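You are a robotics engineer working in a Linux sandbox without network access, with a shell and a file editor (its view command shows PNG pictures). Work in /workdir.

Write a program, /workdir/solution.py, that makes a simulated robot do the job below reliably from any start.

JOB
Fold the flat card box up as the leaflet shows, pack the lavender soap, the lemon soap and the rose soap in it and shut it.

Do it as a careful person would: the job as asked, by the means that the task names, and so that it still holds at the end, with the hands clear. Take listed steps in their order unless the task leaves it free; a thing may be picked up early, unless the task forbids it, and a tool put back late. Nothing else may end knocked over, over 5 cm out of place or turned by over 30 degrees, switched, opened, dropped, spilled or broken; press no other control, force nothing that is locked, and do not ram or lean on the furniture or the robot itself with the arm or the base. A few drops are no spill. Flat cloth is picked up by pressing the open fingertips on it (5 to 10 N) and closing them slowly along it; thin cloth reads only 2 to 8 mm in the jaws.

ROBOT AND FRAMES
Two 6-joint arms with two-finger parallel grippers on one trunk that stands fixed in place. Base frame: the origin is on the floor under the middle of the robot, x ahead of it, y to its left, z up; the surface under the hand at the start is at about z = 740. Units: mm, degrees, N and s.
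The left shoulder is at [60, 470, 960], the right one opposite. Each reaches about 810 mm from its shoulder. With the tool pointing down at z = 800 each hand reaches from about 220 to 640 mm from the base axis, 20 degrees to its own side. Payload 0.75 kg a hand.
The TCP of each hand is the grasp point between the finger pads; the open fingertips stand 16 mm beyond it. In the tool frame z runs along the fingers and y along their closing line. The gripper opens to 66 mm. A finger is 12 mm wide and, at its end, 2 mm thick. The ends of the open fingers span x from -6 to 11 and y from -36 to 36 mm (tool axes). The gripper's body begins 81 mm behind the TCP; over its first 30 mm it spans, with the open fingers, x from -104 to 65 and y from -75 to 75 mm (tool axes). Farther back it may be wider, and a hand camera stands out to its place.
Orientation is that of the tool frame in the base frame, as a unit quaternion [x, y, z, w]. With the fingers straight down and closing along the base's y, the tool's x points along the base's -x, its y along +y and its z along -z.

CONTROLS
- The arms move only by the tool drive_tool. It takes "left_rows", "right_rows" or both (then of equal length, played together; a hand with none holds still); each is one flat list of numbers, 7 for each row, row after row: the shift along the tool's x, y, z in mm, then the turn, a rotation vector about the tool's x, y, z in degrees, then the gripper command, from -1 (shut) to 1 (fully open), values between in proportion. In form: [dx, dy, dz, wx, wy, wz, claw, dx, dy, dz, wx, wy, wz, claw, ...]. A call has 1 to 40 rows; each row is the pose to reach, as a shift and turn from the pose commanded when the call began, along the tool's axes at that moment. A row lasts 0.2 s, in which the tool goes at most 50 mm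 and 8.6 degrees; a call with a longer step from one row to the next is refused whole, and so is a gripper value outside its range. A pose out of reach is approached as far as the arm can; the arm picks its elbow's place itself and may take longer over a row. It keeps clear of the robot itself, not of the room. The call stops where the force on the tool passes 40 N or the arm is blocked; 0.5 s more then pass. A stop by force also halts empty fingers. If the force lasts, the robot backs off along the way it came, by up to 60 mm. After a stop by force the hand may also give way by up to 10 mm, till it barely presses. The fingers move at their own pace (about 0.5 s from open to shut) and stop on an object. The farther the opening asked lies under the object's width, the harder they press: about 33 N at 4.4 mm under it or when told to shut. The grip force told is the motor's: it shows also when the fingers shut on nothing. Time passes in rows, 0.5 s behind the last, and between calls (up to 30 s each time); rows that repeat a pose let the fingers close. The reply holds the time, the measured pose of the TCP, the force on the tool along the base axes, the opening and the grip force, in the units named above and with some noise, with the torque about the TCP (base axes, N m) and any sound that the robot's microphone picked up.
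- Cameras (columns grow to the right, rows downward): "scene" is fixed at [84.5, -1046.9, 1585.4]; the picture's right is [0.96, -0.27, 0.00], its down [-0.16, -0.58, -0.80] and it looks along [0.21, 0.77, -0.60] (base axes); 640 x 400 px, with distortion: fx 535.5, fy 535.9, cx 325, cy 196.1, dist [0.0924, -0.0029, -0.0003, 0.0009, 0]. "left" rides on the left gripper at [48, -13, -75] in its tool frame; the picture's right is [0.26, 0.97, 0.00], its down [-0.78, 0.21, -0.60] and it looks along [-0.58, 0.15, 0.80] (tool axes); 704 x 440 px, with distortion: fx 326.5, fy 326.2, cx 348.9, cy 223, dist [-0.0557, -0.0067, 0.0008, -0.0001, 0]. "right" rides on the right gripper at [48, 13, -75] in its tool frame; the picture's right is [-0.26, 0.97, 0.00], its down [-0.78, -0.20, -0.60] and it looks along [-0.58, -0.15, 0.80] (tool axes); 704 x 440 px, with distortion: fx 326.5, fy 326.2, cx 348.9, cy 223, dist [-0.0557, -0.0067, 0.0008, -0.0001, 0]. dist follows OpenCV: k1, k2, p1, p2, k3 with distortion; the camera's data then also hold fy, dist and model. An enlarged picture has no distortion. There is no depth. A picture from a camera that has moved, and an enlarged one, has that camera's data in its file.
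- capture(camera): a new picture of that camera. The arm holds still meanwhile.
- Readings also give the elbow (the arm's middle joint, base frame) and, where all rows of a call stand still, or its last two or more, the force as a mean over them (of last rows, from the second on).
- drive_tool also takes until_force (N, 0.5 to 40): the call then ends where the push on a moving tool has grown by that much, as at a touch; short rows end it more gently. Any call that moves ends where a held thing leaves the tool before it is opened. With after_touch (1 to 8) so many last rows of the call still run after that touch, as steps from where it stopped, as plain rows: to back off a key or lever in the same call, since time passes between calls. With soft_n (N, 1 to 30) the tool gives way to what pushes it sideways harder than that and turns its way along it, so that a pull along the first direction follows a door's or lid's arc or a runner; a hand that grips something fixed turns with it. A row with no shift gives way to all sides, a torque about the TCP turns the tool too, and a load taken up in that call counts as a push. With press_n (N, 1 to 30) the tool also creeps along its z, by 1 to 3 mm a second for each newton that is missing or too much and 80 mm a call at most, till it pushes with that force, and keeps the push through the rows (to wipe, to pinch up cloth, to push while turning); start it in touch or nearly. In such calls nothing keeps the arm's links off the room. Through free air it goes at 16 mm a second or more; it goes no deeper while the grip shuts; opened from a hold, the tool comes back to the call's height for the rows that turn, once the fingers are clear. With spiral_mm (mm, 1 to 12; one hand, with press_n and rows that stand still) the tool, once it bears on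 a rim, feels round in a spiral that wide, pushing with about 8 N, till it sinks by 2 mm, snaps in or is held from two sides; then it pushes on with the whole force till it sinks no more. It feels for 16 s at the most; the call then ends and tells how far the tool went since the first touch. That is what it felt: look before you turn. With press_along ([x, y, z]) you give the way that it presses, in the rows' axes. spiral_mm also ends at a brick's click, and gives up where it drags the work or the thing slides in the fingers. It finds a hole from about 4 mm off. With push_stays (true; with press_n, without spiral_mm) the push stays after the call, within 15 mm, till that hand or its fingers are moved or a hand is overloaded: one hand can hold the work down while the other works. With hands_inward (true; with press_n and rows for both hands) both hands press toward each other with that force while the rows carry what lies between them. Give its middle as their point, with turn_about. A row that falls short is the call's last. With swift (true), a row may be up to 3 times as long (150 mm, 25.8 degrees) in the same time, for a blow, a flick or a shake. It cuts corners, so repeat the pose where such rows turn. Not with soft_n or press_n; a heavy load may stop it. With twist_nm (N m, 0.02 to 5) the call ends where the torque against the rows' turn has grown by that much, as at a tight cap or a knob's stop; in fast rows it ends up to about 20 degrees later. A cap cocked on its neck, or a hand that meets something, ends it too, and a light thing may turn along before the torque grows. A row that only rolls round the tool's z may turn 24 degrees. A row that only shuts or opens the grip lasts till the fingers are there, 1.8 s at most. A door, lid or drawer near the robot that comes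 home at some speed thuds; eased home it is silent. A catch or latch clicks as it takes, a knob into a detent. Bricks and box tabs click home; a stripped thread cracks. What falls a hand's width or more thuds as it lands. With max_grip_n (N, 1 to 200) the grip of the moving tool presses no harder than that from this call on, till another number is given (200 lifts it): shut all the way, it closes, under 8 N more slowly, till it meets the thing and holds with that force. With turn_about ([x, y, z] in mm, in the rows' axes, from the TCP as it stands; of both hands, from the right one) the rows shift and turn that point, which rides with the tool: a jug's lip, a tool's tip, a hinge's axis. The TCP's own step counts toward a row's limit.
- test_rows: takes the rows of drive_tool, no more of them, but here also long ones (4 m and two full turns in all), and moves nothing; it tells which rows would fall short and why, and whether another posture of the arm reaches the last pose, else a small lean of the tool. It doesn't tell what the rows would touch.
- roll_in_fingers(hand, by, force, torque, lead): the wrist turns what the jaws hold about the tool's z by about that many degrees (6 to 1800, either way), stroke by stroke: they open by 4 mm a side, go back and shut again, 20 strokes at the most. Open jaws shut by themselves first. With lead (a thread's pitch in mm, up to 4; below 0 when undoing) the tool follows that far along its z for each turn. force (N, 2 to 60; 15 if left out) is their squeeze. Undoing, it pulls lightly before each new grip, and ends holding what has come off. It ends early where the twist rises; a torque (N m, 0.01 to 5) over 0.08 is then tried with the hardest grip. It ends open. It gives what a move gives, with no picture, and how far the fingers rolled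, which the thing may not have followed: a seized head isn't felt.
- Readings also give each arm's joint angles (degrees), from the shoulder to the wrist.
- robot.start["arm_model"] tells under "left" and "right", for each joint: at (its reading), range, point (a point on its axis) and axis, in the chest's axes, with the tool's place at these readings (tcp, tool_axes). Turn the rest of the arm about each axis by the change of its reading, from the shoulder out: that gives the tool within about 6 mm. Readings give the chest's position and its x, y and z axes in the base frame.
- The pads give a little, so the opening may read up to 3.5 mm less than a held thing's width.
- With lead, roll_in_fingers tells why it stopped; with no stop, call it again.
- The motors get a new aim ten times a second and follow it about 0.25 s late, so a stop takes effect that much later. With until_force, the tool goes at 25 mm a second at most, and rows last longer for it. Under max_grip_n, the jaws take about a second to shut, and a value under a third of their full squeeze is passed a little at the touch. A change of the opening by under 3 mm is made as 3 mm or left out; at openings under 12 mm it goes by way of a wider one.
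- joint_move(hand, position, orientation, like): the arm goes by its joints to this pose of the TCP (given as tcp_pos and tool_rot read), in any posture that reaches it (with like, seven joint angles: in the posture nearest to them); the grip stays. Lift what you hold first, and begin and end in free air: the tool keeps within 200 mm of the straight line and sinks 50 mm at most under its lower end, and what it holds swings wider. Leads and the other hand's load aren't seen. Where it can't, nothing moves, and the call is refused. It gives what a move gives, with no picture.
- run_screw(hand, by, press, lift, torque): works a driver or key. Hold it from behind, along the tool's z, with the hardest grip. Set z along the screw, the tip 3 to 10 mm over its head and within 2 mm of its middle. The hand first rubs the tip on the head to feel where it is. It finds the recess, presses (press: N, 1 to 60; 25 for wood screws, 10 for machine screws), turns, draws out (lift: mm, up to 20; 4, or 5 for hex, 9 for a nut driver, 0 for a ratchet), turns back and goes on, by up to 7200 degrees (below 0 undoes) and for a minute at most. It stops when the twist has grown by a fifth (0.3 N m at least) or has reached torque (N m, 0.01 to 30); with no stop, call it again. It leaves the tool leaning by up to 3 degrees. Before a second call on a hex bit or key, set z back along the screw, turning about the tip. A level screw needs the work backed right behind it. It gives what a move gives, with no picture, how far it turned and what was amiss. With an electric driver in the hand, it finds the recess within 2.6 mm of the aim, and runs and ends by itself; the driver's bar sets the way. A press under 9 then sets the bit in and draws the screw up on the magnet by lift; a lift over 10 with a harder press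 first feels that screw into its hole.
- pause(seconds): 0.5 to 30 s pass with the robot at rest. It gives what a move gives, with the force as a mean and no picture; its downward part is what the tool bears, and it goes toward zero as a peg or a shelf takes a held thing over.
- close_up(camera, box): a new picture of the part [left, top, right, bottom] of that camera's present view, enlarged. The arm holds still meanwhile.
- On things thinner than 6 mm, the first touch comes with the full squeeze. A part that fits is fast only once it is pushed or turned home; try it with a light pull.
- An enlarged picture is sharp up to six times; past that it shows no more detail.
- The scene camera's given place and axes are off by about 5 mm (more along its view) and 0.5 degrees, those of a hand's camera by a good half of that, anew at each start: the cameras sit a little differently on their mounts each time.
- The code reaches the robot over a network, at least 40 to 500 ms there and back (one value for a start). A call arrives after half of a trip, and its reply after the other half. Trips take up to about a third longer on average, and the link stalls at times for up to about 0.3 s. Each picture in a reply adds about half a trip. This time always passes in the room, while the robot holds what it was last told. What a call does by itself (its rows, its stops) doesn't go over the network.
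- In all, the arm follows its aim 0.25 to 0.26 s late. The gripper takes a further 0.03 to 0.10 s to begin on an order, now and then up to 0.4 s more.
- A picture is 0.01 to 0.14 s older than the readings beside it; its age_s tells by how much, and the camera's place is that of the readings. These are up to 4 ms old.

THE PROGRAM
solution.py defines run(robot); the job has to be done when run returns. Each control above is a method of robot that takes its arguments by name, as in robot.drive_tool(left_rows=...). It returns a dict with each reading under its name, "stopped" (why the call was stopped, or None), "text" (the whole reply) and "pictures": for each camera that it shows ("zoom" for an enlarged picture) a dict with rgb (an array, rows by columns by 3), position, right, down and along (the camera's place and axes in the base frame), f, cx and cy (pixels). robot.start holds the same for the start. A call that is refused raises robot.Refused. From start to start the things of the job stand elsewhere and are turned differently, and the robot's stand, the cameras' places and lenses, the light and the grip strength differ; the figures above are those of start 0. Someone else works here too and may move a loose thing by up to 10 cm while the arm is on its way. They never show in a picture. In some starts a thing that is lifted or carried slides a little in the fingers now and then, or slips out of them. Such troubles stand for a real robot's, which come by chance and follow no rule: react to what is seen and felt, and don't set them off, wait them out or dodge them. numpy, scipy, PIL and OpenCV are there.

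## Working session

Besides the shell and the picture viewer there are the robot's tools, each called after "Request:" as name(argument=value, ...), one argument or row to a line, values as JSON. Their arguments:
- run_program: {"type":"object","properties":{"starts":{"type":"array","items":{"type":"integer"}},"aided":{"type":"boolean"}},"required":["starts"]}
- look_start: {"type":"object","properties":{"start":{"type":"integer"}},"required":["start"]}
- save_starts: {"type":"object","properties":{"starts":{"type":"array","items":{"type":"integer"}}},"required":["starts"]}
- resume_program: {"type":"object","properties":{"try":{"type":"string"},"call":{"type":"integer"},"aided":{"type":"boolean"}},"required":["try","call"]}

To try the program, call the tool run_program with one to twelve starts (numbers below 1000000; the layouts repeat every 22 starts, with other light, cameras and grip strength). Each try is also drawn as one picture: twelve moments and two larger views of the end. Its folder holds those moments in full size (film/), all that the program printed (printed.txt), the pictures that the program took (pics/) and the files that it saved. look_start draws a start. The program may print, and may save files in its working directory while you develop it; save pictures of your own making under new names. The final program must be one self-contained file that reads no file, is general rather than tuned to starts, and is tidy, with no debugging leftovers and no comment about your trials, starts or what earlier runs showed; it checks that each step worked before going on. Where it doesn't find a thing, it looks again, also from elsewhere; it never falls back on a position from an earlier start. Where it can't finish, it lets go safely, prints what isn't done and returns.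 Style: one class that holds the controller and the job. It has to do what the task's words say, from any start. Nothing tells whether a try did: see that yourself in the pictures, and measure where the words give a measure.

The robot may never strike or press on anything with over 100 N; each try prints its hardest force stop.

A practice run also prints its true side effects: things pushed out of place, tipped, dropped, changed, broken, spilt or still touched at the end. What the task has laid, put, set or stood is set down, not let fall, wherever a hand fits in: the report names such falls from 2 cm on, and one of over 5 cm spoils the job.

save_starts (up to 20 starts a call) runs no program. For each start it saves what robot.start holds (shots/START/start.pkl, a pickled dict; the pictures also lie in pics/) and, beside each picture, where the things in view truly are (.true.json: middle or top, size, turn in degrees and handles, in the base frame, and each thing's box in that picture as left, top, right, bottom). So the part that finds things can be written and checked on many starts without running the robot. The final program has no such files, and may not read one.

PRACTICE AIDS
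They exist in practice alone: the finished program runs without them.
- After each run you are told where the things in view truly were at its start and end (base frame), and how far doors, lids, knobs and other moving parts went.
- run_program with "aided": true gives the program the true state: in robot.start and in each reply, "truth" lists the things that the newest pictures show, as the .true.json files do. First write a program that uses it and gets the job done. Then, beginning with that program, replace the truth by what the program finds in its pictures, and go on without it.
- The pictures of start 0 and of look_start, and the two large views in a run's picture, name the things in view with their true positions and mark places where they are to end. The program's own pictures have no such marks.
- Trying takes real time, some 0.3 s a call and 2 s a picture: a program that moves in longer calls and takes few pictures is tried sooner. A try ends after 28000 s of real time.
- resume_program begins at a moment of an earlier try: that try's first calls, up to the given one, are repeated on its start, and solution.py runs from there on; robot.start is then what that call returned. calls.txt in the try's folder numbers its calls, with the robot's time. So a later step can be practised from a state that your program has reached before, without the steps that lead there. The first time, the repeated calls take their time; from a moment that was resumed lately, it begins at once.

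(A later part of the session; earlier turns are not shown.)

```bash
cd /workdir && cat src/3_vis.py
```

```text
    # ------------------------------------------------------------------ seeing

    @staticmethod
    def camera_pose(picture):
        pose = shift(*picture['position'])
        pose[:3, :3] = np.transpose([picture['right'], picture['down'], picture['along']])
        return pose

    @staticmethod
    def lens(picture):
        return np.array([[picture['f'], 0, picture['cx']], [0, picture.get('fy', picture['f']), picture['cy']],
                         [0, 0, 1]])

    def develop(self, picture, pose):
        """Straightens a picture and tells the green table from the tan card, whatever the colour cast."""
        lens = self.lens(picture)
        rgb = cv2.undistort(np.ascontiguousarray(picture['rgb']), lens, np.array(picture.get('dist', np.zeros(5))))
        rgb = cv2.GaussianBlur(rgb.astype(np.float32), (0, 0), .7)
        red, green, blue = np.moveaxis(rgb, -1, 0)
        warmth, yellowness = (red - green) / (red + green + 1), (green - blue) / (green + blue + 1)
        plain = (yellowness > .045) & (yellowness < .3) & (green > .5 * np.percentile(green, 85))
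        warmth -= np.percentile(warmth[plain], 8) if plain.any() else 0
        return View(rgb, lens, pose, warmth, plain & (warmth < .03), plain & (warmth > .04) & (warmth < .22))

    def capture(self, camera):
        picture = self.robot.capture(camera=camera)['pictures'][camera]
        if camera not in HANDS:
            return self.develop(picture, self.camera_pose(picture))
        self.joints[camera] = self.ik(camera, self.camera_pose(picture) @ inv(self.mount0[camera]))
        return self.develop(picture, self.tool(camera) @ self.mount[camera])

    @staticmethod
    def project(lens, pose, points):
        local = apply(inv(pose), points)
        return local[..., :2] / np.maximum(local[..., 2:], 10) * lens.diagonal()[:2] + lens[:2, 2]

    @staticmethod
    def sample(image, pixels):
        return map_coordinates(image.astype(np.float32), [pixels[..., 1], pixels[..., 0]], order=1)

    def from_above(self, view, image):
        """An image of a view, laid on the map of the table."""
        return self.sample(image, self.project(view.lens, view.pose, MAP.reshape(-1, 3))).reshape(MAP.shape[:2])

    def footprint(self, box, eye=1e6 * UP):
        """The squares of the map that the card hides from an eye."""
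        covered = np.zeros(MAP.shape[:2], np.uint8)
        for name, frame in self.panel_frames(box).items():
            rays = apply(frame, LOCAL[name]) - eye
            corners = eye + rays * (box[2, 3] - eye[2]) / np.minimum(rays[:, 2:], -30)
            cv2.fillPoly(covered, [np.round((corners - MAP[0, 0])[:, 1::-1] / CELL * 16).astype(np.int32)], 1, shift=4)
        return covered > 0

    def find_card(self, views, headings):
        """The pose in which the card's outline best parts card from table in these views, and how well."""
        seen = sum(self.from_above(v, v.card) - self.from_above(v, v.table) for v in views).clip(-1, 1)
        middle, half, found = np.array(MAP.shape[:2]) // 2, 85, []
        eye = views[0].pose[:3, 3] - self.box[:3, 3] + MAP[tuple(middle)]
        for turn in headings:
            depth = distance_map(~self.footprint(shift(*MAP[tuple(middle)]) @ rz(turn), eye))
            depth = depth[middle[0] - half:middle[0] + half + 1, middle[1] - half:middle[1] + half + 1]
            pattern = np.where(abs(depth) < 35, np.sign(depth), .1 * (depth > 0))
            score = cv2.filter2D(seen, -1, pattern, borderType=cv2.BORDER_CONSTANT) / abs(pattern).sum()
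            best = np.unravel_index(score.argmax(), score.shape)
            found.append((score[best], turn, *MAP[best][:2]))
        score, turn, x, y = max(found)
        return shift(x, y, self.box[2, 3]) @ rz(turn), score

    def rim(self, frames, points=RIM_POINT, chosen=slice(None)):
        """Points given in the frames of the rim's panels, in the base frame."""
        return apply(np.array(list(frames.values()))[RIM_PANEL[chosen]], points[:, None])[:, 0]

    def silhouette(self, view, frames):
        """The rim's samples on the card's silhouette: numbers, points, pixels and outward normals."""
        def pixels(points):
            return self.project(view.lens, view.pose, self.rim(frames, points))

        middle, face = pixels(RIM_POINT), np.array([0, 0, CARD / 2])
        normals = unit((pixels(RIM_POINT + RIM_ALONG) - middle)[:, ::-1] * [1, -1])
        normals *= np.sign(((pixels(RIM_POINT + RIM_OUT) - middle) * normals).sum(1))[:, None]
        points = RIM_POINT + face * np.sign(((pixels(RIM_POINT + face) - middle) * normals).sum(1))[:, None]
        covered = np.zeros(view.warmth.shape, np.uint8)
        for name, frame in frames.items():
            corners = self.project(view.lens, view.pose, apply(frame, np.vstack([LOCAL[name] + face,
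                                                                                 LOCAL[name] - face])))
            cv2.fillConvexPoly(covered, cv2.convexHull(np.round(corners).astype(np.int32)), 1)
        places = pixels(points)
        free = sum(self.sample(covered, places + step * normals) for step in (3, 6)) == 0
        chosen = np.flatnonzero(free & (places > 0).all(1) & (places < covered.shape[::-1]).all(1))
        return chosen, points[chosen], places[chosen], normals[chosen]

    def borders(self, view, frames, reach):
        """Pairs the silhouette's samples with borders of card and table within reach."""
        chosen, points, places, normals = self.silhouette(view, frames)
        steps = np.arange(-reach - 4, reach + 4.1, .5)
        lines = places[:, None] + normals[:, None] * steps[:, None]
        warmth = self.sample(view.warmth, lines)
        drop = (warmth[:, 6:-10] - warmth[:, 10:-6]) * (
            self.sample(view.card, lines[:, :-16]) * self.sample(view.table, lines[:, 16:]) > .5)
        best, row = drop[:, 1:-1].argmax(1) + 1, np.arange(len(drop))
        before, peak, after = (drop[row, best + k] for k in (-1, 0, 1))
        offsets = steps[best + 8] + np.clip((before - after) / (4 * (before - 2 * peak + after) - 1e-9), -.25, .25)
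        good = peak > .015
        return chosen[good], points[good], (places + normals * offsets[:, None])[good], normals[good]

    def fit_card(self, views, box, leeway, hinges=(), reaches=(24, 14, 8, 4, 3)):
        """Fits the box's pose and the hinges whose angles are given to its silhouette in views.

        leeway says how far the pose may stray in each of its six ways.
        Returns the pose, the angles and the number of samples that agree."""
        guess = np.r_[np.zeros(6), [hinges[name] for name in hinges]]
        spread, x, errors = np.r_[leeway, np.full(len(hinges), 15)], guess, np.zeros(0)

        def frames(x):
            return self.panel_frames(box @ to_pose(x[:6]), **dict(zip(hinges, x[6:])))

        def residuals(x):
            placed = frames(x)
            return np.concatenate([((self.project(v.lens, v.pose, self.rim(placed, points, chosen)) - pixels)
                                    * normals).sum(1) for v, (chosen, points, pixels, normals) in zip(views, pairs)])

        for reach in reaches:
            pairs = [self.borders(view, frames(x), reach) for view in views]
            soft = max(reach / 6, .5)
            x = least_squares(lambda x: np.r_[np.arcsinh(residuals(x) / soft) * 2, (x - guess) / spread * 3], x,
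                              loss='cauchy' if reach < 20 else 'linear', f_scale=3, x_scale=spread, max_nfev=12).x
            errors = residuals(x)
        return box @ to_pose(x[:6]), dict(zip(hinges, x[6:])), (abs(errors) < 1.2).sum()

    def viewpoints(self, hand, points, near=210, far=330, count=2000):
        """Free postures in which a hand's camera faces points, and the share of them that each sees."""
        middle, uniform, other = points.mean(0), self.random.uniform, OTHER[hand]
        poses = pointing(heading(middle - SHOULDER[hand]) + uniform(-75, 75, count), uniform(0, 55, count),
                         uniform(-170, 170, count))
        cameras = poses @ self.mount[hand]
        gaze = unit(cameras[:, :3, 2] - uniform(0, .3, (count, 1)) * cameras[:, :3, 1])
        poses[:, :3, 3] = (middle + uniform(-30, 30, (count, 3)) - gaze * uniform(near, far, (count, 1))
                           - cameras[:, :3, 3])
        q = self.ik(hand, poses)
        q = q[(self.ease(q) > 8) & (gaze[:, 2] < -.65)]
        q = q[np.minimum(self.clearance(hand, q, OPEN, self.panel_frames()), self.apart(hand, q, OPEN)) > 35]
        cameras, (lens, size) = self.fk(hand, q) @ self.mount[hand], self.optics[hand]
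        pixels = self.project(lens, cameras, points)
        seen = ((pixels > 10) & (pixels < np.subtract(size, 10))).all(-1)
        eyes = cameras[:, None, :3, 3]
        rays = points - eyes
        seen &= (eyes + rays * (PLATE_TOP - eyes[..., 2:]) / rays[..., 2:])[..., 0] > PLATE_FRONT
        seen &= points[:, 0] > PLATE_FRONT
        seen &= (pixels[..., 1] < .62 * size[1]) | (abs(pixels[..., 0] / size[0] - .5) < .1)
        own, radii = self.spheres(hand, q, OPEN)
        for centres, sizes in ((own[:, :len(FINGERS)], radii[:len(FINGERS)] + 3),
                               self.spheres(other, self.wanted(other), self.gap[other])):
            along = np.maximum(unit(rays) @ np.swapaxes(centres - eyes, -1, -2), 0)
            seen &= (((centres - eyes) ** 2).sum(-1)[:, None] - along ** 2 > sizes ** 2).all(-1)
        return q, seen.mean(1)

    def outer_rim(self):
        """Some points of the card's silhouette as seen from straight above."""
        frames = self.panel_frames()
        points = self.rim(frames)
        return points[self.lookup(distance_map(~self.footprint(self.box)), points) < 6][::5]

    def survey(self, hand, count=7):
        """Pictures of the flat blank from postures that differ much: the joints' readings, views and fits."""
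        q, share = self.viewpoints(hand, self.outer_rim())
        q = q[share > .7 * share.max(initial=0)]
        if len(q) < count:
            raise Trouble('the blank cannot be seen well enough')
        chosen = [q[q[:, 5].argmin()]]
        while len(chosen) < count:
            chosen.append(q[np.linalg.norm((q[:, None] - chosen) * [2, 1.5, 1, 1, 1, .6], axis=-1).min(1).argmax()])
        found = []
        for posture in sorted(chosen, key=lambda posture: posture[5]):
            self.travel(hand, Way(self.fk(hand, posture), OPEN))
            view = self.capture(hand)
            box, _ = self.find_card([view], heading(self.box[:3, 0]) + np.arange(-12, 13, 3))
            box, _, agreeing = self.fit_card([view], box, [100, 100, 50, 20, 20, 30], reaches=(36, 24, 14, 8, 4, 3, 3))
            if agreeing > 80:
                found.append((hand, self.joints[hand], view, inv(view.pose) @ box))
        if len(found) < 4:
            raise Trouble('the blank is not where it seemed to be')
        self.park(hand)
        return found

    def calibrate(self, sightings, touches=()):
        """Finds the joints' offsets, the cameras' mounts and the blank's pose that explain what was seen and felt.

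        Returns how badly each sighting fits."""
        ahead, start = shift(0, 0, 150), self.box

        def unpack(x):
            self.box = start @ shift(*x[:3]) @ rz(x[3])
            for hand, (offset, mount) in zip(HANDS, x[4:].reshape(2, 2, 6)):
                self.offset[hand], self.mount[hand] = offset, self.mount0[hand] @ to_pose(mount)

        def residuals(x):
            unpack(x)
            errors = [to_vector(inv(self.fk(h, q + self.offset[h]) @ self.mount[h] @ ahead) @ self.box
                                @ inv(sighted) @ ahead) * [2, 2, 2, 8, 8, 8] for h, q, _, sighted in sightings]
            heights = [apply(self.fk(h, q + self.offset[h]), TIP)[2] - self.box[2, 3] - CARD for h, q in touches]
            return np.r_[np.ravel(errors), np.multiply(heights, 5), x[4:] / np.tile([1, 1, 1, 2, 2, 2, 3, 3, 4, .4, .4, .4], 2),
                         (self.box[2, 3] - TABLE) / 3]

        fit = least_squares(residuals, np.zeros(28), loss='soft_l1', f_scale=2)
        unpack(fit.x)
        return abs(fit.fun[:6 * len(sightings)]).reshape(-1, 6).max(1)

    def map_table(self, views):
        """Maps the top of the table, what lies on it, and the tall white leaflet."""
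        free, white = self.footprint(self.box), np.zeros(MAP.shape[:2], bool)
        for view in views:
            low, high = view.rgb.min(-1), view.rgb.max(-1)
            free |= self.from_above(view, view.table) > .9
            white |= self.from_above(view, ~view.table & ~view.card & (low > .75 * high)
                                     & (low > .6 * np.percentile(high, 85))) > .5
        free = distance_map(distance_map(free) < 12) < -12
        top = cv2.fillConvexPoly(np.zeros(free.shape, np.uint8),
                                 cv2.convexHull(np.argwhere(free)[:, ::-1].astype(np.int32)), 1) > 0
        self.top, self.room = distance_map(~top), distance_map(top & ~free & (MAP[..., 0] > PLATE_FRONT + 15))
        white = distance_map(distance_map(white & ~free) < 30) < -30
        broad = distance_map(distance_map(white) < -65) < 100
        self.tall = distance_map(broad & ~free & (MAP[..., 0] > PLATE_FRONT + 100) & (distance_map(top) < 120))
        ahead, behind = self.lookup(self.tall, apply(self.box, [0, -85, 0]) + np.multiply.outer([100, -100], np.eye(2, 3)))
        self.lean = .47 * np.r_[unit(behind - ahead), 0]
        self.soaps = {**self.find_soaps(views[0]), **self.find_soaps(views[1])}

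    def get_bearings(self):
        """Finds the blank, learns the true places of hands and cameras from it, and maps the table."""
        views = [self.capture('scene')]
        for hand in HANDS:
            self.settle(hand, self.ik(hand, self.park_pose(hand)))
        views.append(self.capture('scene'))
        self.box, score = self.find_card(views, range(0, 360, 4))
        if score < .3:
            self.box, score = self.find_card(views + [self.capture(hand) for hand in HANDS], range(0, 360, 4))
        self.tall = distance_map((distance_map(self.footprint(self.box)) > 90) & (MAP[..., 0] > PLATE_FRONT + 100))
        sightings = self.survey('right') + self.survey('left')
        errors = self.calibrate(sightings)
        if np.median(errors) > 4 or (errors > 15).sum() > 2 or errors[-2:].min() > 15:
            raise Trouble('the cameras do not agree on where the blank lies')
        sightings = [sighting for sighting, error in zip(sightings, errors) if error <= 15]
        views += [view._replace(pose=self.box @ inv(sighted)) for _, _, view, sighted in sightings]
        self.map_table(views)
        self.calibrate(sightings, [(hand, self.touch_floor(hand)) for hand in HANDS])
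```

```bash
cd /workdir && cat src/4_plan.py
```

```text
    # ------------------------------------------------------------------ choosing how to do a step

    def postures(self, hand, poses, gaps, forces, panels=None, tips=6):
        """For poses in the base frame: the joints' true and commanded angles, and the margin that they leave."""
        q = self.ik(hand, poses)
        margin = self.ease(q)
        commanded, good = q.copy(), margin > 0
        gaps, forces = np.broadcast_to(gaps, margin.shape), np.broadcast_to(forces, margin.shape + (3,))
        commanded[good] += self.yielding(hand, q[good], forces[good])
        margin[good] = np.min([margin[good], self.ease(commanded[good]) + 15, self.off_robot(hand, commanded[good]),
                               self.clearance(hand, q[good], gaps[good], panels, tips)], axis=0)
        return q, commanded, margin

    def card_room(self, box, **angles):
        """How far the card keeps from the robot's plate and the things on the table, and its floor from the edge."""
        points = self.rim(self.panel_frames(box, **angles))
        above = np.maximum(points[:, 2] - PLATE_TOP, PLATE_BOTTOM - points[:, 2] + box[2, 3] - TABLE + 4)
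        plate = np.maximum(points[:, 0] - PLATE_FRONT, 4 * above)
        beside = np.where(points[:, 2] < box[2, 3] + 40, self.lookup(self.room, points), self.lookup(self.tall, points))
        borne = self.lookup(self.top, points) + 70 * (RIM_PANEL > 0)
        return min(plate.min(), beside.min() + 4, borne.min())

    def presses(self, hand, box, spots, count, tilt=50):
        """Random poses within reach, the steepest first, in which shut fingers press on spots of the box's floor."""
        uniform, tries = self.random.uniform, 8 * count
        points = apply(box, [(x, y, CARD) for x, y in spots])[self.random.integers(len(spots), size=tries)]
        outward = heading(points - SHOULDER[hand])
        sway = uniform(-1, 1, tries) * uniform(60, 180, tries)
        poses = tip_at(points, pointing(outward + sway, uniform(0, tilt, tries), sway + uniform(-180, 180, tries)))
        poses = poses[self.ease(self.ik(hand, poses)) > 8][:count]
        return poses[poses[:, 2, 2].argsort()]

    @staticmethod
    def bracing(force, pinch, tip=0.):
        """The force with which one hand holds the card against the other's."""
        return np.multiply(force, [-1, -1, 0]) * (.9 if tip else .6) - (0 if tip else 18 if pinch else 22) * UP

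    def holds(self, hand, box, spots, keys, moving):
        """Poses in which a hand may hold the card down during keys: poses, margins, true and commanded spheres."""
        poses = self.presses(hand, box, spots, 400) if spots else box @ self.wall_grips(FRONT)
        if box is self.box and hand in self.holding and self.pinching[hand] != bool(spots) and (not spots or min(
                np.linalg.norm(apply(inv(box) @ self.holding[hand], TIP)[:2] - spots, axis=1)) < 22):
            poses = np.concatenate([[self.holding[hand]], poses])
        force = box[:3, :3] @ self.bracing(max((key.force for key in keys), key=np.linalg.norm), not spots)
        q, commanded, margin = self.postures(hand, poses, 0 if spots else 36, force, self.panel_frames(box),
                                             10 if spots else 14)
        for key in keys[::3]:
            panels = {name: frame for name, frame in self.panel_frames(box, **key.angles).items() if name in moving}
            good = margin > 0
            margin[good] = np.minimum(margin[good], self.clearance(hand, q[good], 0, panels, 10))
        good = margin > 0
        return (inv(box) @ poses[good], margin[good], self.spheres(hand, q[good], 0)[0],
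                self.spheres(hand, commanded[good], OPEN)[0])

    def key_margins(self, hand, box, poses, gaps, forces, panels):
        """The margins that keys leave; low fingertips need the bare table under them."""
        tips = apply(box @ poses, TIP)
        ground = np.minimum(self.lookup(self.room, tips) - gaps / 2 - 8, self.lookup(self.top, tips) + 5)
        q, commanded, margins = self.postures(hand, box @ poses, gaps, forces @ box[:3, :3].T, panels)
        return q, commanded, np.minimum(margins, np.maximum(ground, tips[..., 2] - box[2, 3] - BOARD)).min(1)

    def best_plan(self, box, step, enough=10.):
        """The first way of doing a step that leaves enough margin, or else the widest."""
        best, options = Plan(), step.options
        card = min(self.card_room(box, **key.angles) for key in options[0][0][::2])
        still = {name: frame for name, frame in self.panel_frames(box).items() if name not in step.moving}
        poses, gaps, forces = (np.array([[key[i] for key in keys] for keys, _ in options]) for i in range(3))
        for hand in sorted(HANDS, key=lambda hand: hand in self.holding) if card > 0 else ():
            q = self.ik(hand, box @ poses)
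            reached = np.flatnonzero((self.ease(q).min(1) > best.margin) & (abs(np.diff(q, axis=1)).max((1, 2)) < 120))
            for some in (slice(3, None, 9), slice(None)):
                q, commanded, margins = self.key_margins(hand, box, poses[reached, some], gaps[reached, some],
                                                         forces[reached, some], still)
                reached, q, commanded, margins = (a[margins > best.margin] for a in (reached, q, commanded, margins))
            margins, known = np.minimum(margins, min(card, enough)), {}
            for i in np.argsort(-margins, kind='stable')[:40]:
                keys, spots = options[reached[i]]
                held = [key for key in keys if key.held]
                if margins[i] <= best.margin:
                    break
                if str(spots) not in known:
                    known[str(spots)] = self.holds(OTHER[hand], box, spots, held, step.moving)
                holds, room, true, pressed = known[str(spots)]
                own, forced = self.spheres(hand, q[i], gaps[reached[i]])[0], self.spheres(hand, commanded[i], OPEN)[0]
                live = np.arange(len(holds))
                room = np.minimum(room, margins[i])
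                for k in np.roll(range(len(held)), 6)[::2]:
                    room[live] = np.min([room[live], self.between(true[live], own[k]) - 6,
                                         self.between(pressed[live], forced[k], links_only=True)], axis=0)
                    live = live[room[live] > best.margin]
                if len(live):
                    pick = live[room[live].argmax()]
                    best = Plan(room[pick], hand, keys, holds[pick], not spots, step.hinges)
            if best.margin >= enough:
                break
        return best

    def any_plan(self, box, steps):
        """A plan for the first of some steps that leaves enough margin, or else for the widest."""
        best = Plan()
        for step in steps:
            if best.margin < 10:
                best = max(best, self.best_plan(box, step), key=lambda plan: plan.margin)
        return best

    # ------------------------------------------------------------------ working on the card

    def press(self, hand, pose, force=22.):
        """Sets shut fingers down in a pose given in the box's frame, and presses."""
        pose = self.box @ pose
        self.travel(hand, Way(shift(0, 0, 25) @ pose, 0))
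        self.move({hand: [Way(shift(0, 0, 3) @ pose, 0)]})
        self.move({hand: [Way(pose, 0, -2 * UP), Way(pose, 0, -force * UP)]}, speed=15)
        self.holding[hand], self.pinching[hand] = pose, False

    def pinch(self, hand, pose):
        """Takes an upright wall from above, in a pose given in the box's frame."""
        pose = self.box @ pose
        self.travel(hand, Way(shift(0, 0, 50) @ pose, 36))
        self.move({hand: [Way(pose, 36), Way(pose, 0), Way(pose, 0)]}, max_grip_n=200)
        self.holding[hand], self.pinching[hand] = pose, True
        self.check_grip(hand, (SINGLE[0], DOUBLE[1]))

    def check_grip(self, hand, wanted):
        if not wanted[0] < self.reply[hand + '_opening'] < wanted[1]:
            raise Trouble(f'the {hand} hand does not hold the card as it should')

    def let_go(self, *hands):
        """Takes hands that hold the card off it."""
        for hand in hands or HANDS:
            if self.holding.pop(hand, None) is not None:
                self.watched = False
                pose, (gap, rise) = self.tool(hand), (30, 50) if self.pinching[hand] else (0, 25)
                self.move({hand: [Way(pose, 0), Way(pose, gap), Way(shift(0, 0, rise) @ pose, gap)]})

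    def touch_floor(self, hand):
        """The joints' readings with the fingertips resting on the box's floor."""
        poses = self.presses(hand, self.box, [(30, 0), (30, 50), (-30, 50)], 400, tilt=35)
        margin = self.postures(hand, poses, 0, np.zeros(3), tips=10)[2] - 200 * poses[:, 2, 2]
        self.press(hand, inv(self.box) @ poses[margin.argmax()], force=6)
        joints = self.joints[hand]
        self.let_go()
        self.park(hand)
        return joints

    def follow(self, hand, keys, limit=8.):
        """Takes a hand through keys while the other braces the card; returns the lag at each tracked key."""
        other, turn, extra, lags, pending, braces = OTHER[hand], self.box[:3, :3], 0., [], [], []
        self.watched = False
        for key, following in zip(keys, keys[1:] + [None]):
            if not key.speed:
                self.read(self.robot.pause(seconds=5))
                continue
            if not key.held and other in self.holding:
                self.let_go(other)
                self.park(other)
            track = np.zeros(3) if key.track is None else turn @ key.track
            pending.append(Way(self.box @ key.pose, key.gap, turn @ key.force + extra * track))
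            if other in self.holding:
                pivot = self.box @ shift(0, np.sign(key.tip) * PANELS['front wall'].hinge[1], 0)
                braces.append(Way(pivot @ rx(-key.tip) @ inv(pivot) @ self.holding[other], 0,
                                  self.bracing(pending[-1].force, self.pinching[other], key.tip)))
            if (key.track is None and not key.grip and following
                    and (following.speed, following.squeeze) == (key.speed, key.squeeze)):
                continue
            self.move({hand: pending, other: braces} if braces else {hand: pending}, key.speed, max_grip_n=key.squeeze)
            if key.grip:
                self.check_grip(hand, key.grip)
            self.angles.update(key.angles)
            if key.track is not None:
                q, tip = self.wanted(hand), apply(pending[-1].pose, TIP)
                give = (apply(self.fk(hand, q + self.yielding(hand, q, track)), TIP) - tip) @ track
                lags.append((tip - apply(self.tool(hand), TIP)) @ track)
                extra = np.clip(extra + .8 * lags[-1] / give, -limit / 4, limit)
            self.note(hand, key, extra)
            pending, braces = [], []
        return lags

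    def note(self, hand, key, extra):
        pass

    def perform(self, plan):
        """Lets one hand hold the card, makes sure of its place, and takes the other through the plan's keys."""
        other, planned, self.doubtful = OTHER[plan.hand], self.box, plan.hinges
        self.let_go(plan.hand)
        if other not in self.holding or abs(self.holding[other] - self.box @ plan.hold).max() > .01:
            self.let_go(other)
            if min(self.apart(other, np.array([self.wanted(other), self.ik(other, self.box @ plan.hold)]), OPEN)) < 60:
                self.park(*HANDS if self.tool(other)[2, 3] > self.tool(plan.hand)[2, 3] else [plan.hand])
            (self.pinch if plan.pinch else self.press)(other, plan.hold)
        if not self.watched:
            self.look(plan.hand)
        if np.linalg.norm(to_vector(inv(planned) @ self.box) * [1, 1, 1, 2, 2, 2]) > 14:
            raise Trouble('the box has left its place')
        self.travel(plan.hand, Way(self.box @ plan.keys[0].pose, plan.keys[0].gap))
        return self.follow(plan.hand, plan.keys)

    def view_from(self, hand, points, judge=None, **limits):
        """Takes a free hand to where its camera sees points well, and takes a picture."""
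        q, share = self.viewpoints(hand, points, **limits)
        if not len(q):
            raise Trouble('there is no place to look from')
        merit = share - np.linalg.norm((q - self.wanted(hand)) * [2, 2, 1.5, 1, 1, 1], axis=1) / 1200
        if judge:
            merit += judge((self.fk(hand, q) @ self.mount[hand])[:, :3, 3])
        self.travel(hand, Way(self.fk(hand, q[merit.argmax()]), OPEN))
        return self.capture(hand)

    def guess_angles(self, view, hinges):
        """The angles of some hinges at which the box covers the most card and the least table in a view."""
        evidence = view.card[::2, ::2].astype(int) - view.table[::2, ::2]

        def merit(angles):
            covered = np.zeros(evidence.shape, np.uint8)
            for name, frame in self.panel_frames(**angles).items():
                corners = self.project(view.lens, view.pose, apply(frame, LOCAL[name]))
                cv2.fillPoly(covered, [np.round(corners * 8).astype(np.int32)], 1, shift=4)
            return evidence[covered > 0].sum() - sum(abs(angles[name] - self.angles[name]) for name in hinges) / 4

        ranges = [range(-40 * (name in EARS), 105, 4 * len(hinges)) for name in hinges]
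        return max((dict(zip(hinges, angles)) for angles in product(*ranges)), key=merit)

    def locate(self, view, hinges=()):
        """Corrects the box's pose and the angles of some hinges from a view; tells whether it shows the box."""
        leeway, expected = [15, 15, .3, .1, .1, 4], {name: self.angles[name] for name in hinges}
        fits = [self.fit_card([view], self.box, leeway, guess, (10, 6, 4, 3))
                for guess in [expected] + [self.guess_angles(view, hinges)] * bool(hinges)]
        likely = max(fits, key=lambda fit: fit[2])[1]
        self.angles.update(likely)
        found = self.find_card([view], heading(self.box[:3, 0]) + np.arange(-30, 31, 3))[0]
        fits += [self.fit_card([view], box, leeway, likely) for box in (self.box, found)]
        box, angles, agreeing = max(fits, key=lambda fit: fit[2])
        self.note_fit(fits)
        if agreeing < 50:
            self.angles.update(expected)
            return False
        self.box = shift(*box[:2, 3], self.box[2, 3]) @ rz(heading(box[:3, 0]))
        self.angles.update(angles)
        return True

    def note_fit(self, fits):
        pass

    def look(self, hand, *hinges):
        """Looks at the card with a free hand, and measures its place and the angles of some hinges."""
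        def telling(eyes):
            """A wall is best seen from within and the shut lid from behind: then the edge stands against the table."""
            local = apply(inv(self.panel_frames()[hinges[-1]]), eyes) - [LENGTH[hinges[-1]], 0, 0]
            best = -140 if hinges[-1] == 'lid' and self.angles['lid'] > 70 else 28
            return -np.maximum(abs(heading(local[:, ::2]) - best) - 14, 0) / 40

        for _ in range(3):
            points = self.outer_rim()
            if hinges:
                own = np.isin(RIM_PANEL, [NAMES.index(name) for name in CHAINS.get(hinges[0], hinges)])
                points = np.vstack([points[::2], *(self.rim(self.panel_frames(**{hinges[0]: angle}))[own][::5]
                                                   for angle in (0, self.angles[hinges[0]]))])
            if self.locate(self.view_from(hand, points, telling if hinges else None), hinges):
                self.watched = OTHER[hand] in self.holding
                return
            self.park(hand)
            box, score = self.find_card([self.capture('scene')], heading(self.box[:3, 0]) + np.arange(-60, 61, 4))
            if score > .25:
                self.box = box
        raise Trouble('the box is not to be seen')
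```

```bash
cd /workdir && cat src/5_fold.py src/6_move.py
```

```text
    # ------------------------------------------------------------------ the ways of folding

    def crease(self, name):
        """A panel's hinge in the box's frame."""
        return self.panel_frames(np.eye(4))[PANELS[name].parent] @ LINK[name]

    def round_crease(self, name, along, flip, gap, entry, lean, sway):
        """A maker of keys that put the outer fingertip on the outermost panel of those on a level hinge.

        A key is given by that panel's slope and the distance from its own hinge. At a flat panel the tool
        is square to the edge and leans by entry; as it rises the tool takes on the given lean and sway."""
        hinge, chain = self.crease(name), CHAINS.get(name, {name: 1})

        def bent(slope):
            elastic = min(slope / sum(chain.values()), ELASTIC)
            angles = {part: elastic * weight for part, weight in chain.items()}
            return {**angles, name: slope - sum(angles.values()) + elastic}

        def key(slope, radius, push=0., fold=0., speed=60., tracked=False, panel=None, tip=0.):
            share = np.clip((slope - 28) / 70, 0, 1)
            frame = self.panel_frames(np.eye(4), **bent(slope))[list(chain)[-1]]
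            orientation = hinge @ rx(share * sway) @ pointing(180, entry + share * (lean - entry), flip)
            finger = np.sign(orientation[:3, 1] @ hinge[:3, 0])
            return Key(tip_at(apply(frame, [radius, along, -CARD / 2]), orientation, gap, finger), gap,
                       frame[:3, :3] @ [-push, 0, fold], speed, bent(slope if panel is None else panel),
                       frame[:3, 2] if tracked else None, tip=tip)
        return key

    def wall_options(self, name, top, rest, push, fold, tip=0.):
        """Ways to raise a wall by the far edge of its outermost panel, up to a slope.

        The fingertip has to get under a flat panel's edge. Either the other hand tips the box by a wall
        for that, or the panel is first lifted by friction till its crease sets a little."""
        chain, options = CHAINS.get(name, [name]), []
        now, length = sum(self.angles[part] for part in chain), sum(LENGTH[part] for part in chain)
        pace, slack, depth = 14 + length / 7, 950 / length, 6 + length / 27
        edge = INNER_EDGE if name == 'front wall' else LENGTH[list(chain)[-1]]
        reach = EXTENT[NAMES.index(list(chain)[-1]), 1, 1] - 13
        for (lean, sway), along, flip, gap in product(((6, 0), (6, 20), (6, -20), (28, 0), (24, 20), (24, -20)),
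                                                      (0, -reach, reach, -22, 22), (90, -90), (40., 62.)[bool(tip):]):
            key = self.round_crease(name, along, flip, gap, 18 if tip else 6, lean, sway)
            against = [key(0, edge + 6, 0, -3, 30), key(0, edge, push / 4, -4, 20), key(0, edge, push, -5, 20),
                       key(0, edge, push, -1, 20), key(6, edge, push, fold * .4, pace)]
            if tip and now < 45:
                above = key(now + 4 * slack, edge + 20, panel=now)
                keys = [above, above._replace(tip=tip), key(slack / 4, edge + 14, tip=tip),
                        key(slack / 4, edge, speed=25., tip=tip), key(slack / 4, edge, push, speed=25., tip=tip),
                        key(slack, edge, push, fold / 2, pace, tip=tip / 2)]
            else:
                keys = [key(now + slack / 2, edge + 40, panel=now), key(max(now - slack, 4), edge + 12, panel=now)]
                if now < 5:
                    keys += [*against, *(key(26 * k, edge, push, fold * more, pace) for k, more in
                                         ((.5, .7), (.75, .9), (1, 1), (.65, .3), (.3, -.2))),
                             key(8, edge + 10, speed=30.)]
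                keys += against if now < 45 else [key(now - slack, edge - 4, panel=now)]
            if now < 45:
                keys += [key(14, edge - depth / 8, push, fold * .7, pace, True),
                         key(34, edge - depth / 4, push * .9, fold, pace, True),
                         key(54, edge - depth / 2, push * .65, fold, pace, True)]
            keys += [key(slope, edge - depth, 0, fold, 2 * pace, True) for slope in (*np.linspace(max(now, 76), top, 4), top)]
            keys += [key(top, edge - depth, 0, fold, 0), *(key(slope, edge - depth) for slope in np.linspace(top, rest, 4)[1:]),
                     key(rest - slack, edge - depth, panel=rest), key(rest - slack, edge + 40, panel=rest)]
            line = apply(self.crease(name), [(x, along * .8, 0) for x in range(-150, -40, 20)])[:, :2]
            options.append((keys, None if tip else [tuple(spot) for spot in line.round()]))
        return options

    def twist_options(self, name, top, rest, spot, headings, holds=None, skews=(0,)):
        """Ways to pinch a panel at a spot and to turn it with the wrist.

        The tool comes from one of the headings in the panel's plane, on the side that lies higher.
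        top and rest give the hinges' angles at the end of the fold and once the card has sprung back.
        The open jaws may start with a skew, which shortens the wrist's turn."""
        upper = np.sign(self.crease(name)[2, 1] + .1)
        now, options = {part: self.angles[part] for part in top}, []

        def stages(a, b, count):
            return [{part: a[part] + t * (b[part] - a[part]) for part in a} for t in np.linspace(0, 1, count)]

        for skew, head, flip in product(skews, headings, (90, -90)):
            grip = tip_at([spot[0], upper * spot[1], 0], rz(upper * head) @ ry(-90) @ rz(flip))

            def key(angles, gap=0., back=0., speed=60.):
                return Key(self.panel_frames(np.eye(4), **angles)[name] @ grip @ shift(0, 0, -back), gap,
                           np.zeros(3), speed, angles)

            wide, first = 34 + skew / 3 if name in EARS else 50, {**now, name: now[name] + skew}
            askew = shift(*(apply(key(now).pose, TIP) - apply(key(first).pose, TIP)))
            keys = [Key(askew @ key(first, back=back).pose, wide, angles=now) for back in (40, 0)]
            keys += [key(first), key(first)._replace(grip=SINGLE), *map(key, stages(first, top, 9)[1:-1]),
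                     key(top)._replace(grip=SINGLE), key(top, speed=0), *map(key, stages(top, rest, 4)[1:]),
                     key(rest, wide - 12), key(rest, wide - 12, 40)]
            options.append((keys, holds))
        return options

    def roll_options(self):
        """Ways to roll the wall top and the inner wall over with the leading finger, and to pinch them home."""
        hinge, options, chain = self.crease('front wall'), [], CHAINS['front wall']
        for along, flip, sway in product((0, -40, 40), (90, -90), (0, -20, 20, -35, 35)):
            orientation = hinge @ rx(sway) @ pointing(180, 0, flip)
            inner = -np.sign(orientation[:3, 1] @ hinge[:3, 0])

            def rolling(angles, radius, fold=0., pull=0., off=0., gap=46.):
                frame = self.panel_frames(np.eye(4), **dict(zip(chain, angles)))['inner wall']
                return Key(tip_at(apply(frame, [radius, along, -CARD / 2 - off]), orientation, gap, inner), gap,
                           frame[:3, :3] @ [pull, 0, fold], 40., dict(zip(chain, angles)),
                           frame[:3, 2] if fold > 4 else None)

            def straddling(gap, height, press=0., speed=25.):
                return Key(tip_at(apply(hinge, [-3.5 - gap / 2 - max(0, gap - 20) / 2.4, along, height]), orientation,
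                                  gap, inner), gap, -press * UP, speed, dict.fromkeys(chain, 90))

            now = [self.angles[name] for name in chain]
            keys = [rolling(now, 70, off=45), rolling(now, 36, off=57), rolling((70, 8, 6), 18, 2, off=18),
                    rolling((90, 10, 8), 15, 4, off=5), rolling((90, 40, 12), 17, 8), rolling((87, 70, 13), 17, 9, -2),
                    rolling((85, 94, 14), 17, 10, -2), rolling((88, 92, 22), 30, 7, 3, gap=42.),
                    rolling((88, 90, 45), 36, 6, 4, gap=40.), straddling(38, 12, 7), straddling(38, 2, 9),
                    straddling(36, 5), straddling(20, 5), straddling(0, 5), straddling(0, 5, speed=0),
                    straddling(0, 5)._replace(grip=DOUBLE), straddling(20, 5, speed=20.), straddling(20, 80, speed=60.)]
            options.append((keys, FLOOR_SPOTS))
        return options

    def seat_options(self, along):
        """Ways to pinch the rolled front wall lightly and to wipe down along it, so that its tabs click home."""
        hinge, options = self.crease('front wall'), []
        for sway, flip in product((0, -15, 15, -30, 30), (90, -90)):
            def key(height, gap=0., press=0., squeeze=200., speed=20., grip=None):
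                return Key(tip_at(apply(hinge, [-3.5, along, height]), hinge @ rx(sway) @ pointing(180, 0, flip)),
                           gap, -press * UP, speed, squeeze=squeeze, grip=grip)

            options.append(([key(80, 30, speed=60.), key(12, 30, speed=60.), key(12), key(12, grip=DOUBLE),
                             key(12, 0, 0, 10, grip=DOUBLE), key(12, 0, 8, 10, grip=DOUBLE), key(11, 0, 14, 10, grip=DOUBLE),
                             key(10, 0, 18, 10, grip=DOUBLE), key(10, 0, 0, 10), key(10, 20), key(80, 20, speed=60.)],
                            FLOOR_SPOTS))
        return options

    def lid_options(self):
        """Ways to swing the lid over with the shut fingers behind it, and to press it down."""
        hinge, first, options = self.crease('back wall'), self.angles['back wall'], []
        now = first + self.angles['lid']
        for sway, along, flip in product((0, 20, -20, 35, -35), (0, 30, -30), (90, -90)):
            def bent(slope):
                wall = min(90, first + .77 * (slope - now))
                return {'back wall': wall, 'lid': slope - wall}

            def key(slope, radius, lean=45., fold=0., push=0., panel=None):
                frame = self.panel_frames(np.eye(4), **bent(slope))['lid']
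                return Key(tip_at(apply(frame, [radius, along, -CARD / 2]), hinge @ rx(sway) @ pointing(180, lean, flip)),
                           0, frame[:3, :3] @ [-push, 0, fold], 50. if slope <= 120 else 30., bent(panel or slope),
                           frame[:3, 2] if fold else None, held=slope <= 104)

            under = max(now - 9, 2.5)
            keys = [key(now + 4, 235, panel=now), key(under, 205, panel=now), key(under, 174, panel=now),
                    key(now + 4, 171, push=2), key(now + 16, 170, fold=1, push=2),
                    key(max(now + 24, 48), 168, fold=1.4, push=1.5),
                    *(key(slope, radius, 45, fold, 1) for slope, radius, fold in
                      ((70, 166, 1.5), (88, 158, 2), (104, 145, 2), (120, 130, 2))),
                    *(key(slope, 122, lean, fold) for slope, lean, fold in
                      ((132, 42, 1.6), (144, 38, 1.6), (155, 34, 1.6), (163, 30, 1.6), (171, 30, 2), (176, 30, 2.2),
                       (179.5, 30, 2.4), (179.5, 30, 2.4)))]
            keys += [keys[-1]._replace(speed=0), key(175, 122, 30, panel=180), key(150, 122, 30, panel=180)]
            options.append((keys, None))
        return options

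    # ------------------------------------------------------------------ moving the box

    def wall_grips(self, walls=NAMES):
        """Poses, in the box's frame, in which the jaws take an upright wall from above."""
        spots = {name: (25, 0) for name in SIDES if name in walls and abs(self.angles[name] - 90) < 20}
        if self.angles['inner wall'] > 80:
            spots = {'front wall': (18, 3.5), **spots}
        return np.array([tip_at(apply(self.crease(name) @ ry(-self.angles[name]), [height, along, inward]),
                                self.crease(name) @ ry(90 - self.angles[name]) @ rx(sway) @ pointing(180, 0, flip))
                         for (name, (height, inward)), sway, along, flip in product(
                             spots.items(), (0, -18, 18, -36, 36), (0, -35, 35, -60, 60), (90, -90))])

    def way_to(self, goal):
        """A hand and its pose on the card that can take the box to a goal: by a wall, or else by pressing."""
        boxes, best = [blend(self.box, goal, t) for t in np.linspace(0, 1, 5)], (3., None, None)
        if min(map(self.card_room, boxes[1:])) < min(5, self.card_room(self.box)):
            return None
        grips = self.wall_grips()
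        for hand in HANDS:
            poses = grips if len(grips) else inv(self.box) @ self.presses(hand, self.box, [(0, 0)], 200, tilt=20)
            if len(poses):
                margin = np.min([self.postures(hand, box @ poses, 36 * bool(len(grips)), np.zeros(3),
                                               self.panel_frames(box), 14)[2] for box in boxes], axis=0).clip(max=10)
                best = max(best, (margin.max(), hand, poses[margin.argmax()]), key=lambda way: way[0])
        return best[1:] if best[1] else None

    def carry(self, hand, grip, goal):
        """Takes the box to a new place by one of its walls."""
        self.pinch(hand, grip)
        self.move({hand: [Way(shift(0, 0, 2) @ blend(self.box, goal, t) @ grip, 0) for t in np.linspace(0, 1, 5)]
                   + [Way(goal @ grip, 0)]}, speed=70, turn=15)
        self.box = goal
        self.let_go()

    def drag(self, hand, hold, wanted, force):
        """Presses the fingertips on a thing and shifts it; returns how far they got."""
        self.press(hand, hold, force)
        start, pull = apply(self.tool(hand), TIP), np.zeros(3)
        for attempt in range(4):
            lag = (start + wanted - apply(self.tool(hand), TIP)) * [1, 1, 0]
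            if np.linalg.norm(lag) < 5:
                break
            pull += .3 * force * unit(lag) if attempt == 0 else .15 * lag.clip(-12, 12)
            self.move({hand: [Way(shift(*wanted) @ self.box @ hold, 0, pull - force * UP)]}, speed=40)
        moved = (apply(self.tool(hand), TIP) - start) * [1, 1, 0]
        self.let_go()
        return moved

    def slide(self, hand, hold, goal):
        """Pushes the flat blank to a new place."""
        self.box = shift(*self.drag(hand, hold, (goal - self.box)[:3, 3], 12.)) @ self.box

    def places(self):
        """Poses that the box might be given, those that suit both arms first."""
        now = heading(self.box[:3, 0])
        turns = now + np.arange(-48, 49, 12) if len(self.wall_grips()) else [now]
        found = np.array(list(product(range(250, 470, 15), range(-240, 121, 20), turns)), float)
        effort = (np.linalg.norm((found - [350, -20, 0]) * [1, 1, 2.5], axis=1)
                  + np.linalg.norm((found - [*self.box[:2, 3], now]) * [1, 1, 2.5], axis=1) / 2)
        return (shift(x, y, self.box[2, 3]) @ rz(turn) for x, y, turn in found[effort.argsort()])

    def arrange(self, planner, step):
        """Plans a step, and first moves the box if the step cannot be done where it lies."""
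        for _ in range(3):
            plan = planner(self.box, step)
            if plan.margin > 3:
                return plan
            found, tried = [], 0
            for goal in self.places():
                if self.card_room(goal) > 12:
                    margin, tried = planner(goal, step).margin, tried + 1
                    if margin > 4 and (way := self.way_to(goal)):
                        found.append((margin, goal, way))
                    if found and found[-1][0] >= 10 or len(found) > 12 or tried > 400:
                        break
            if not found:
                break
            _, goal, (hand, pose) = max(found, key=lambda option: option[0])
            self.let_go()
            self.park(OTHER[hand])
            (self.carry if len(self.wall_grips()) else self.slide)(hand, pose, goal)
            self.look(hand)
        raise Trouble('there is no place for the box where the hands can work on it')
```

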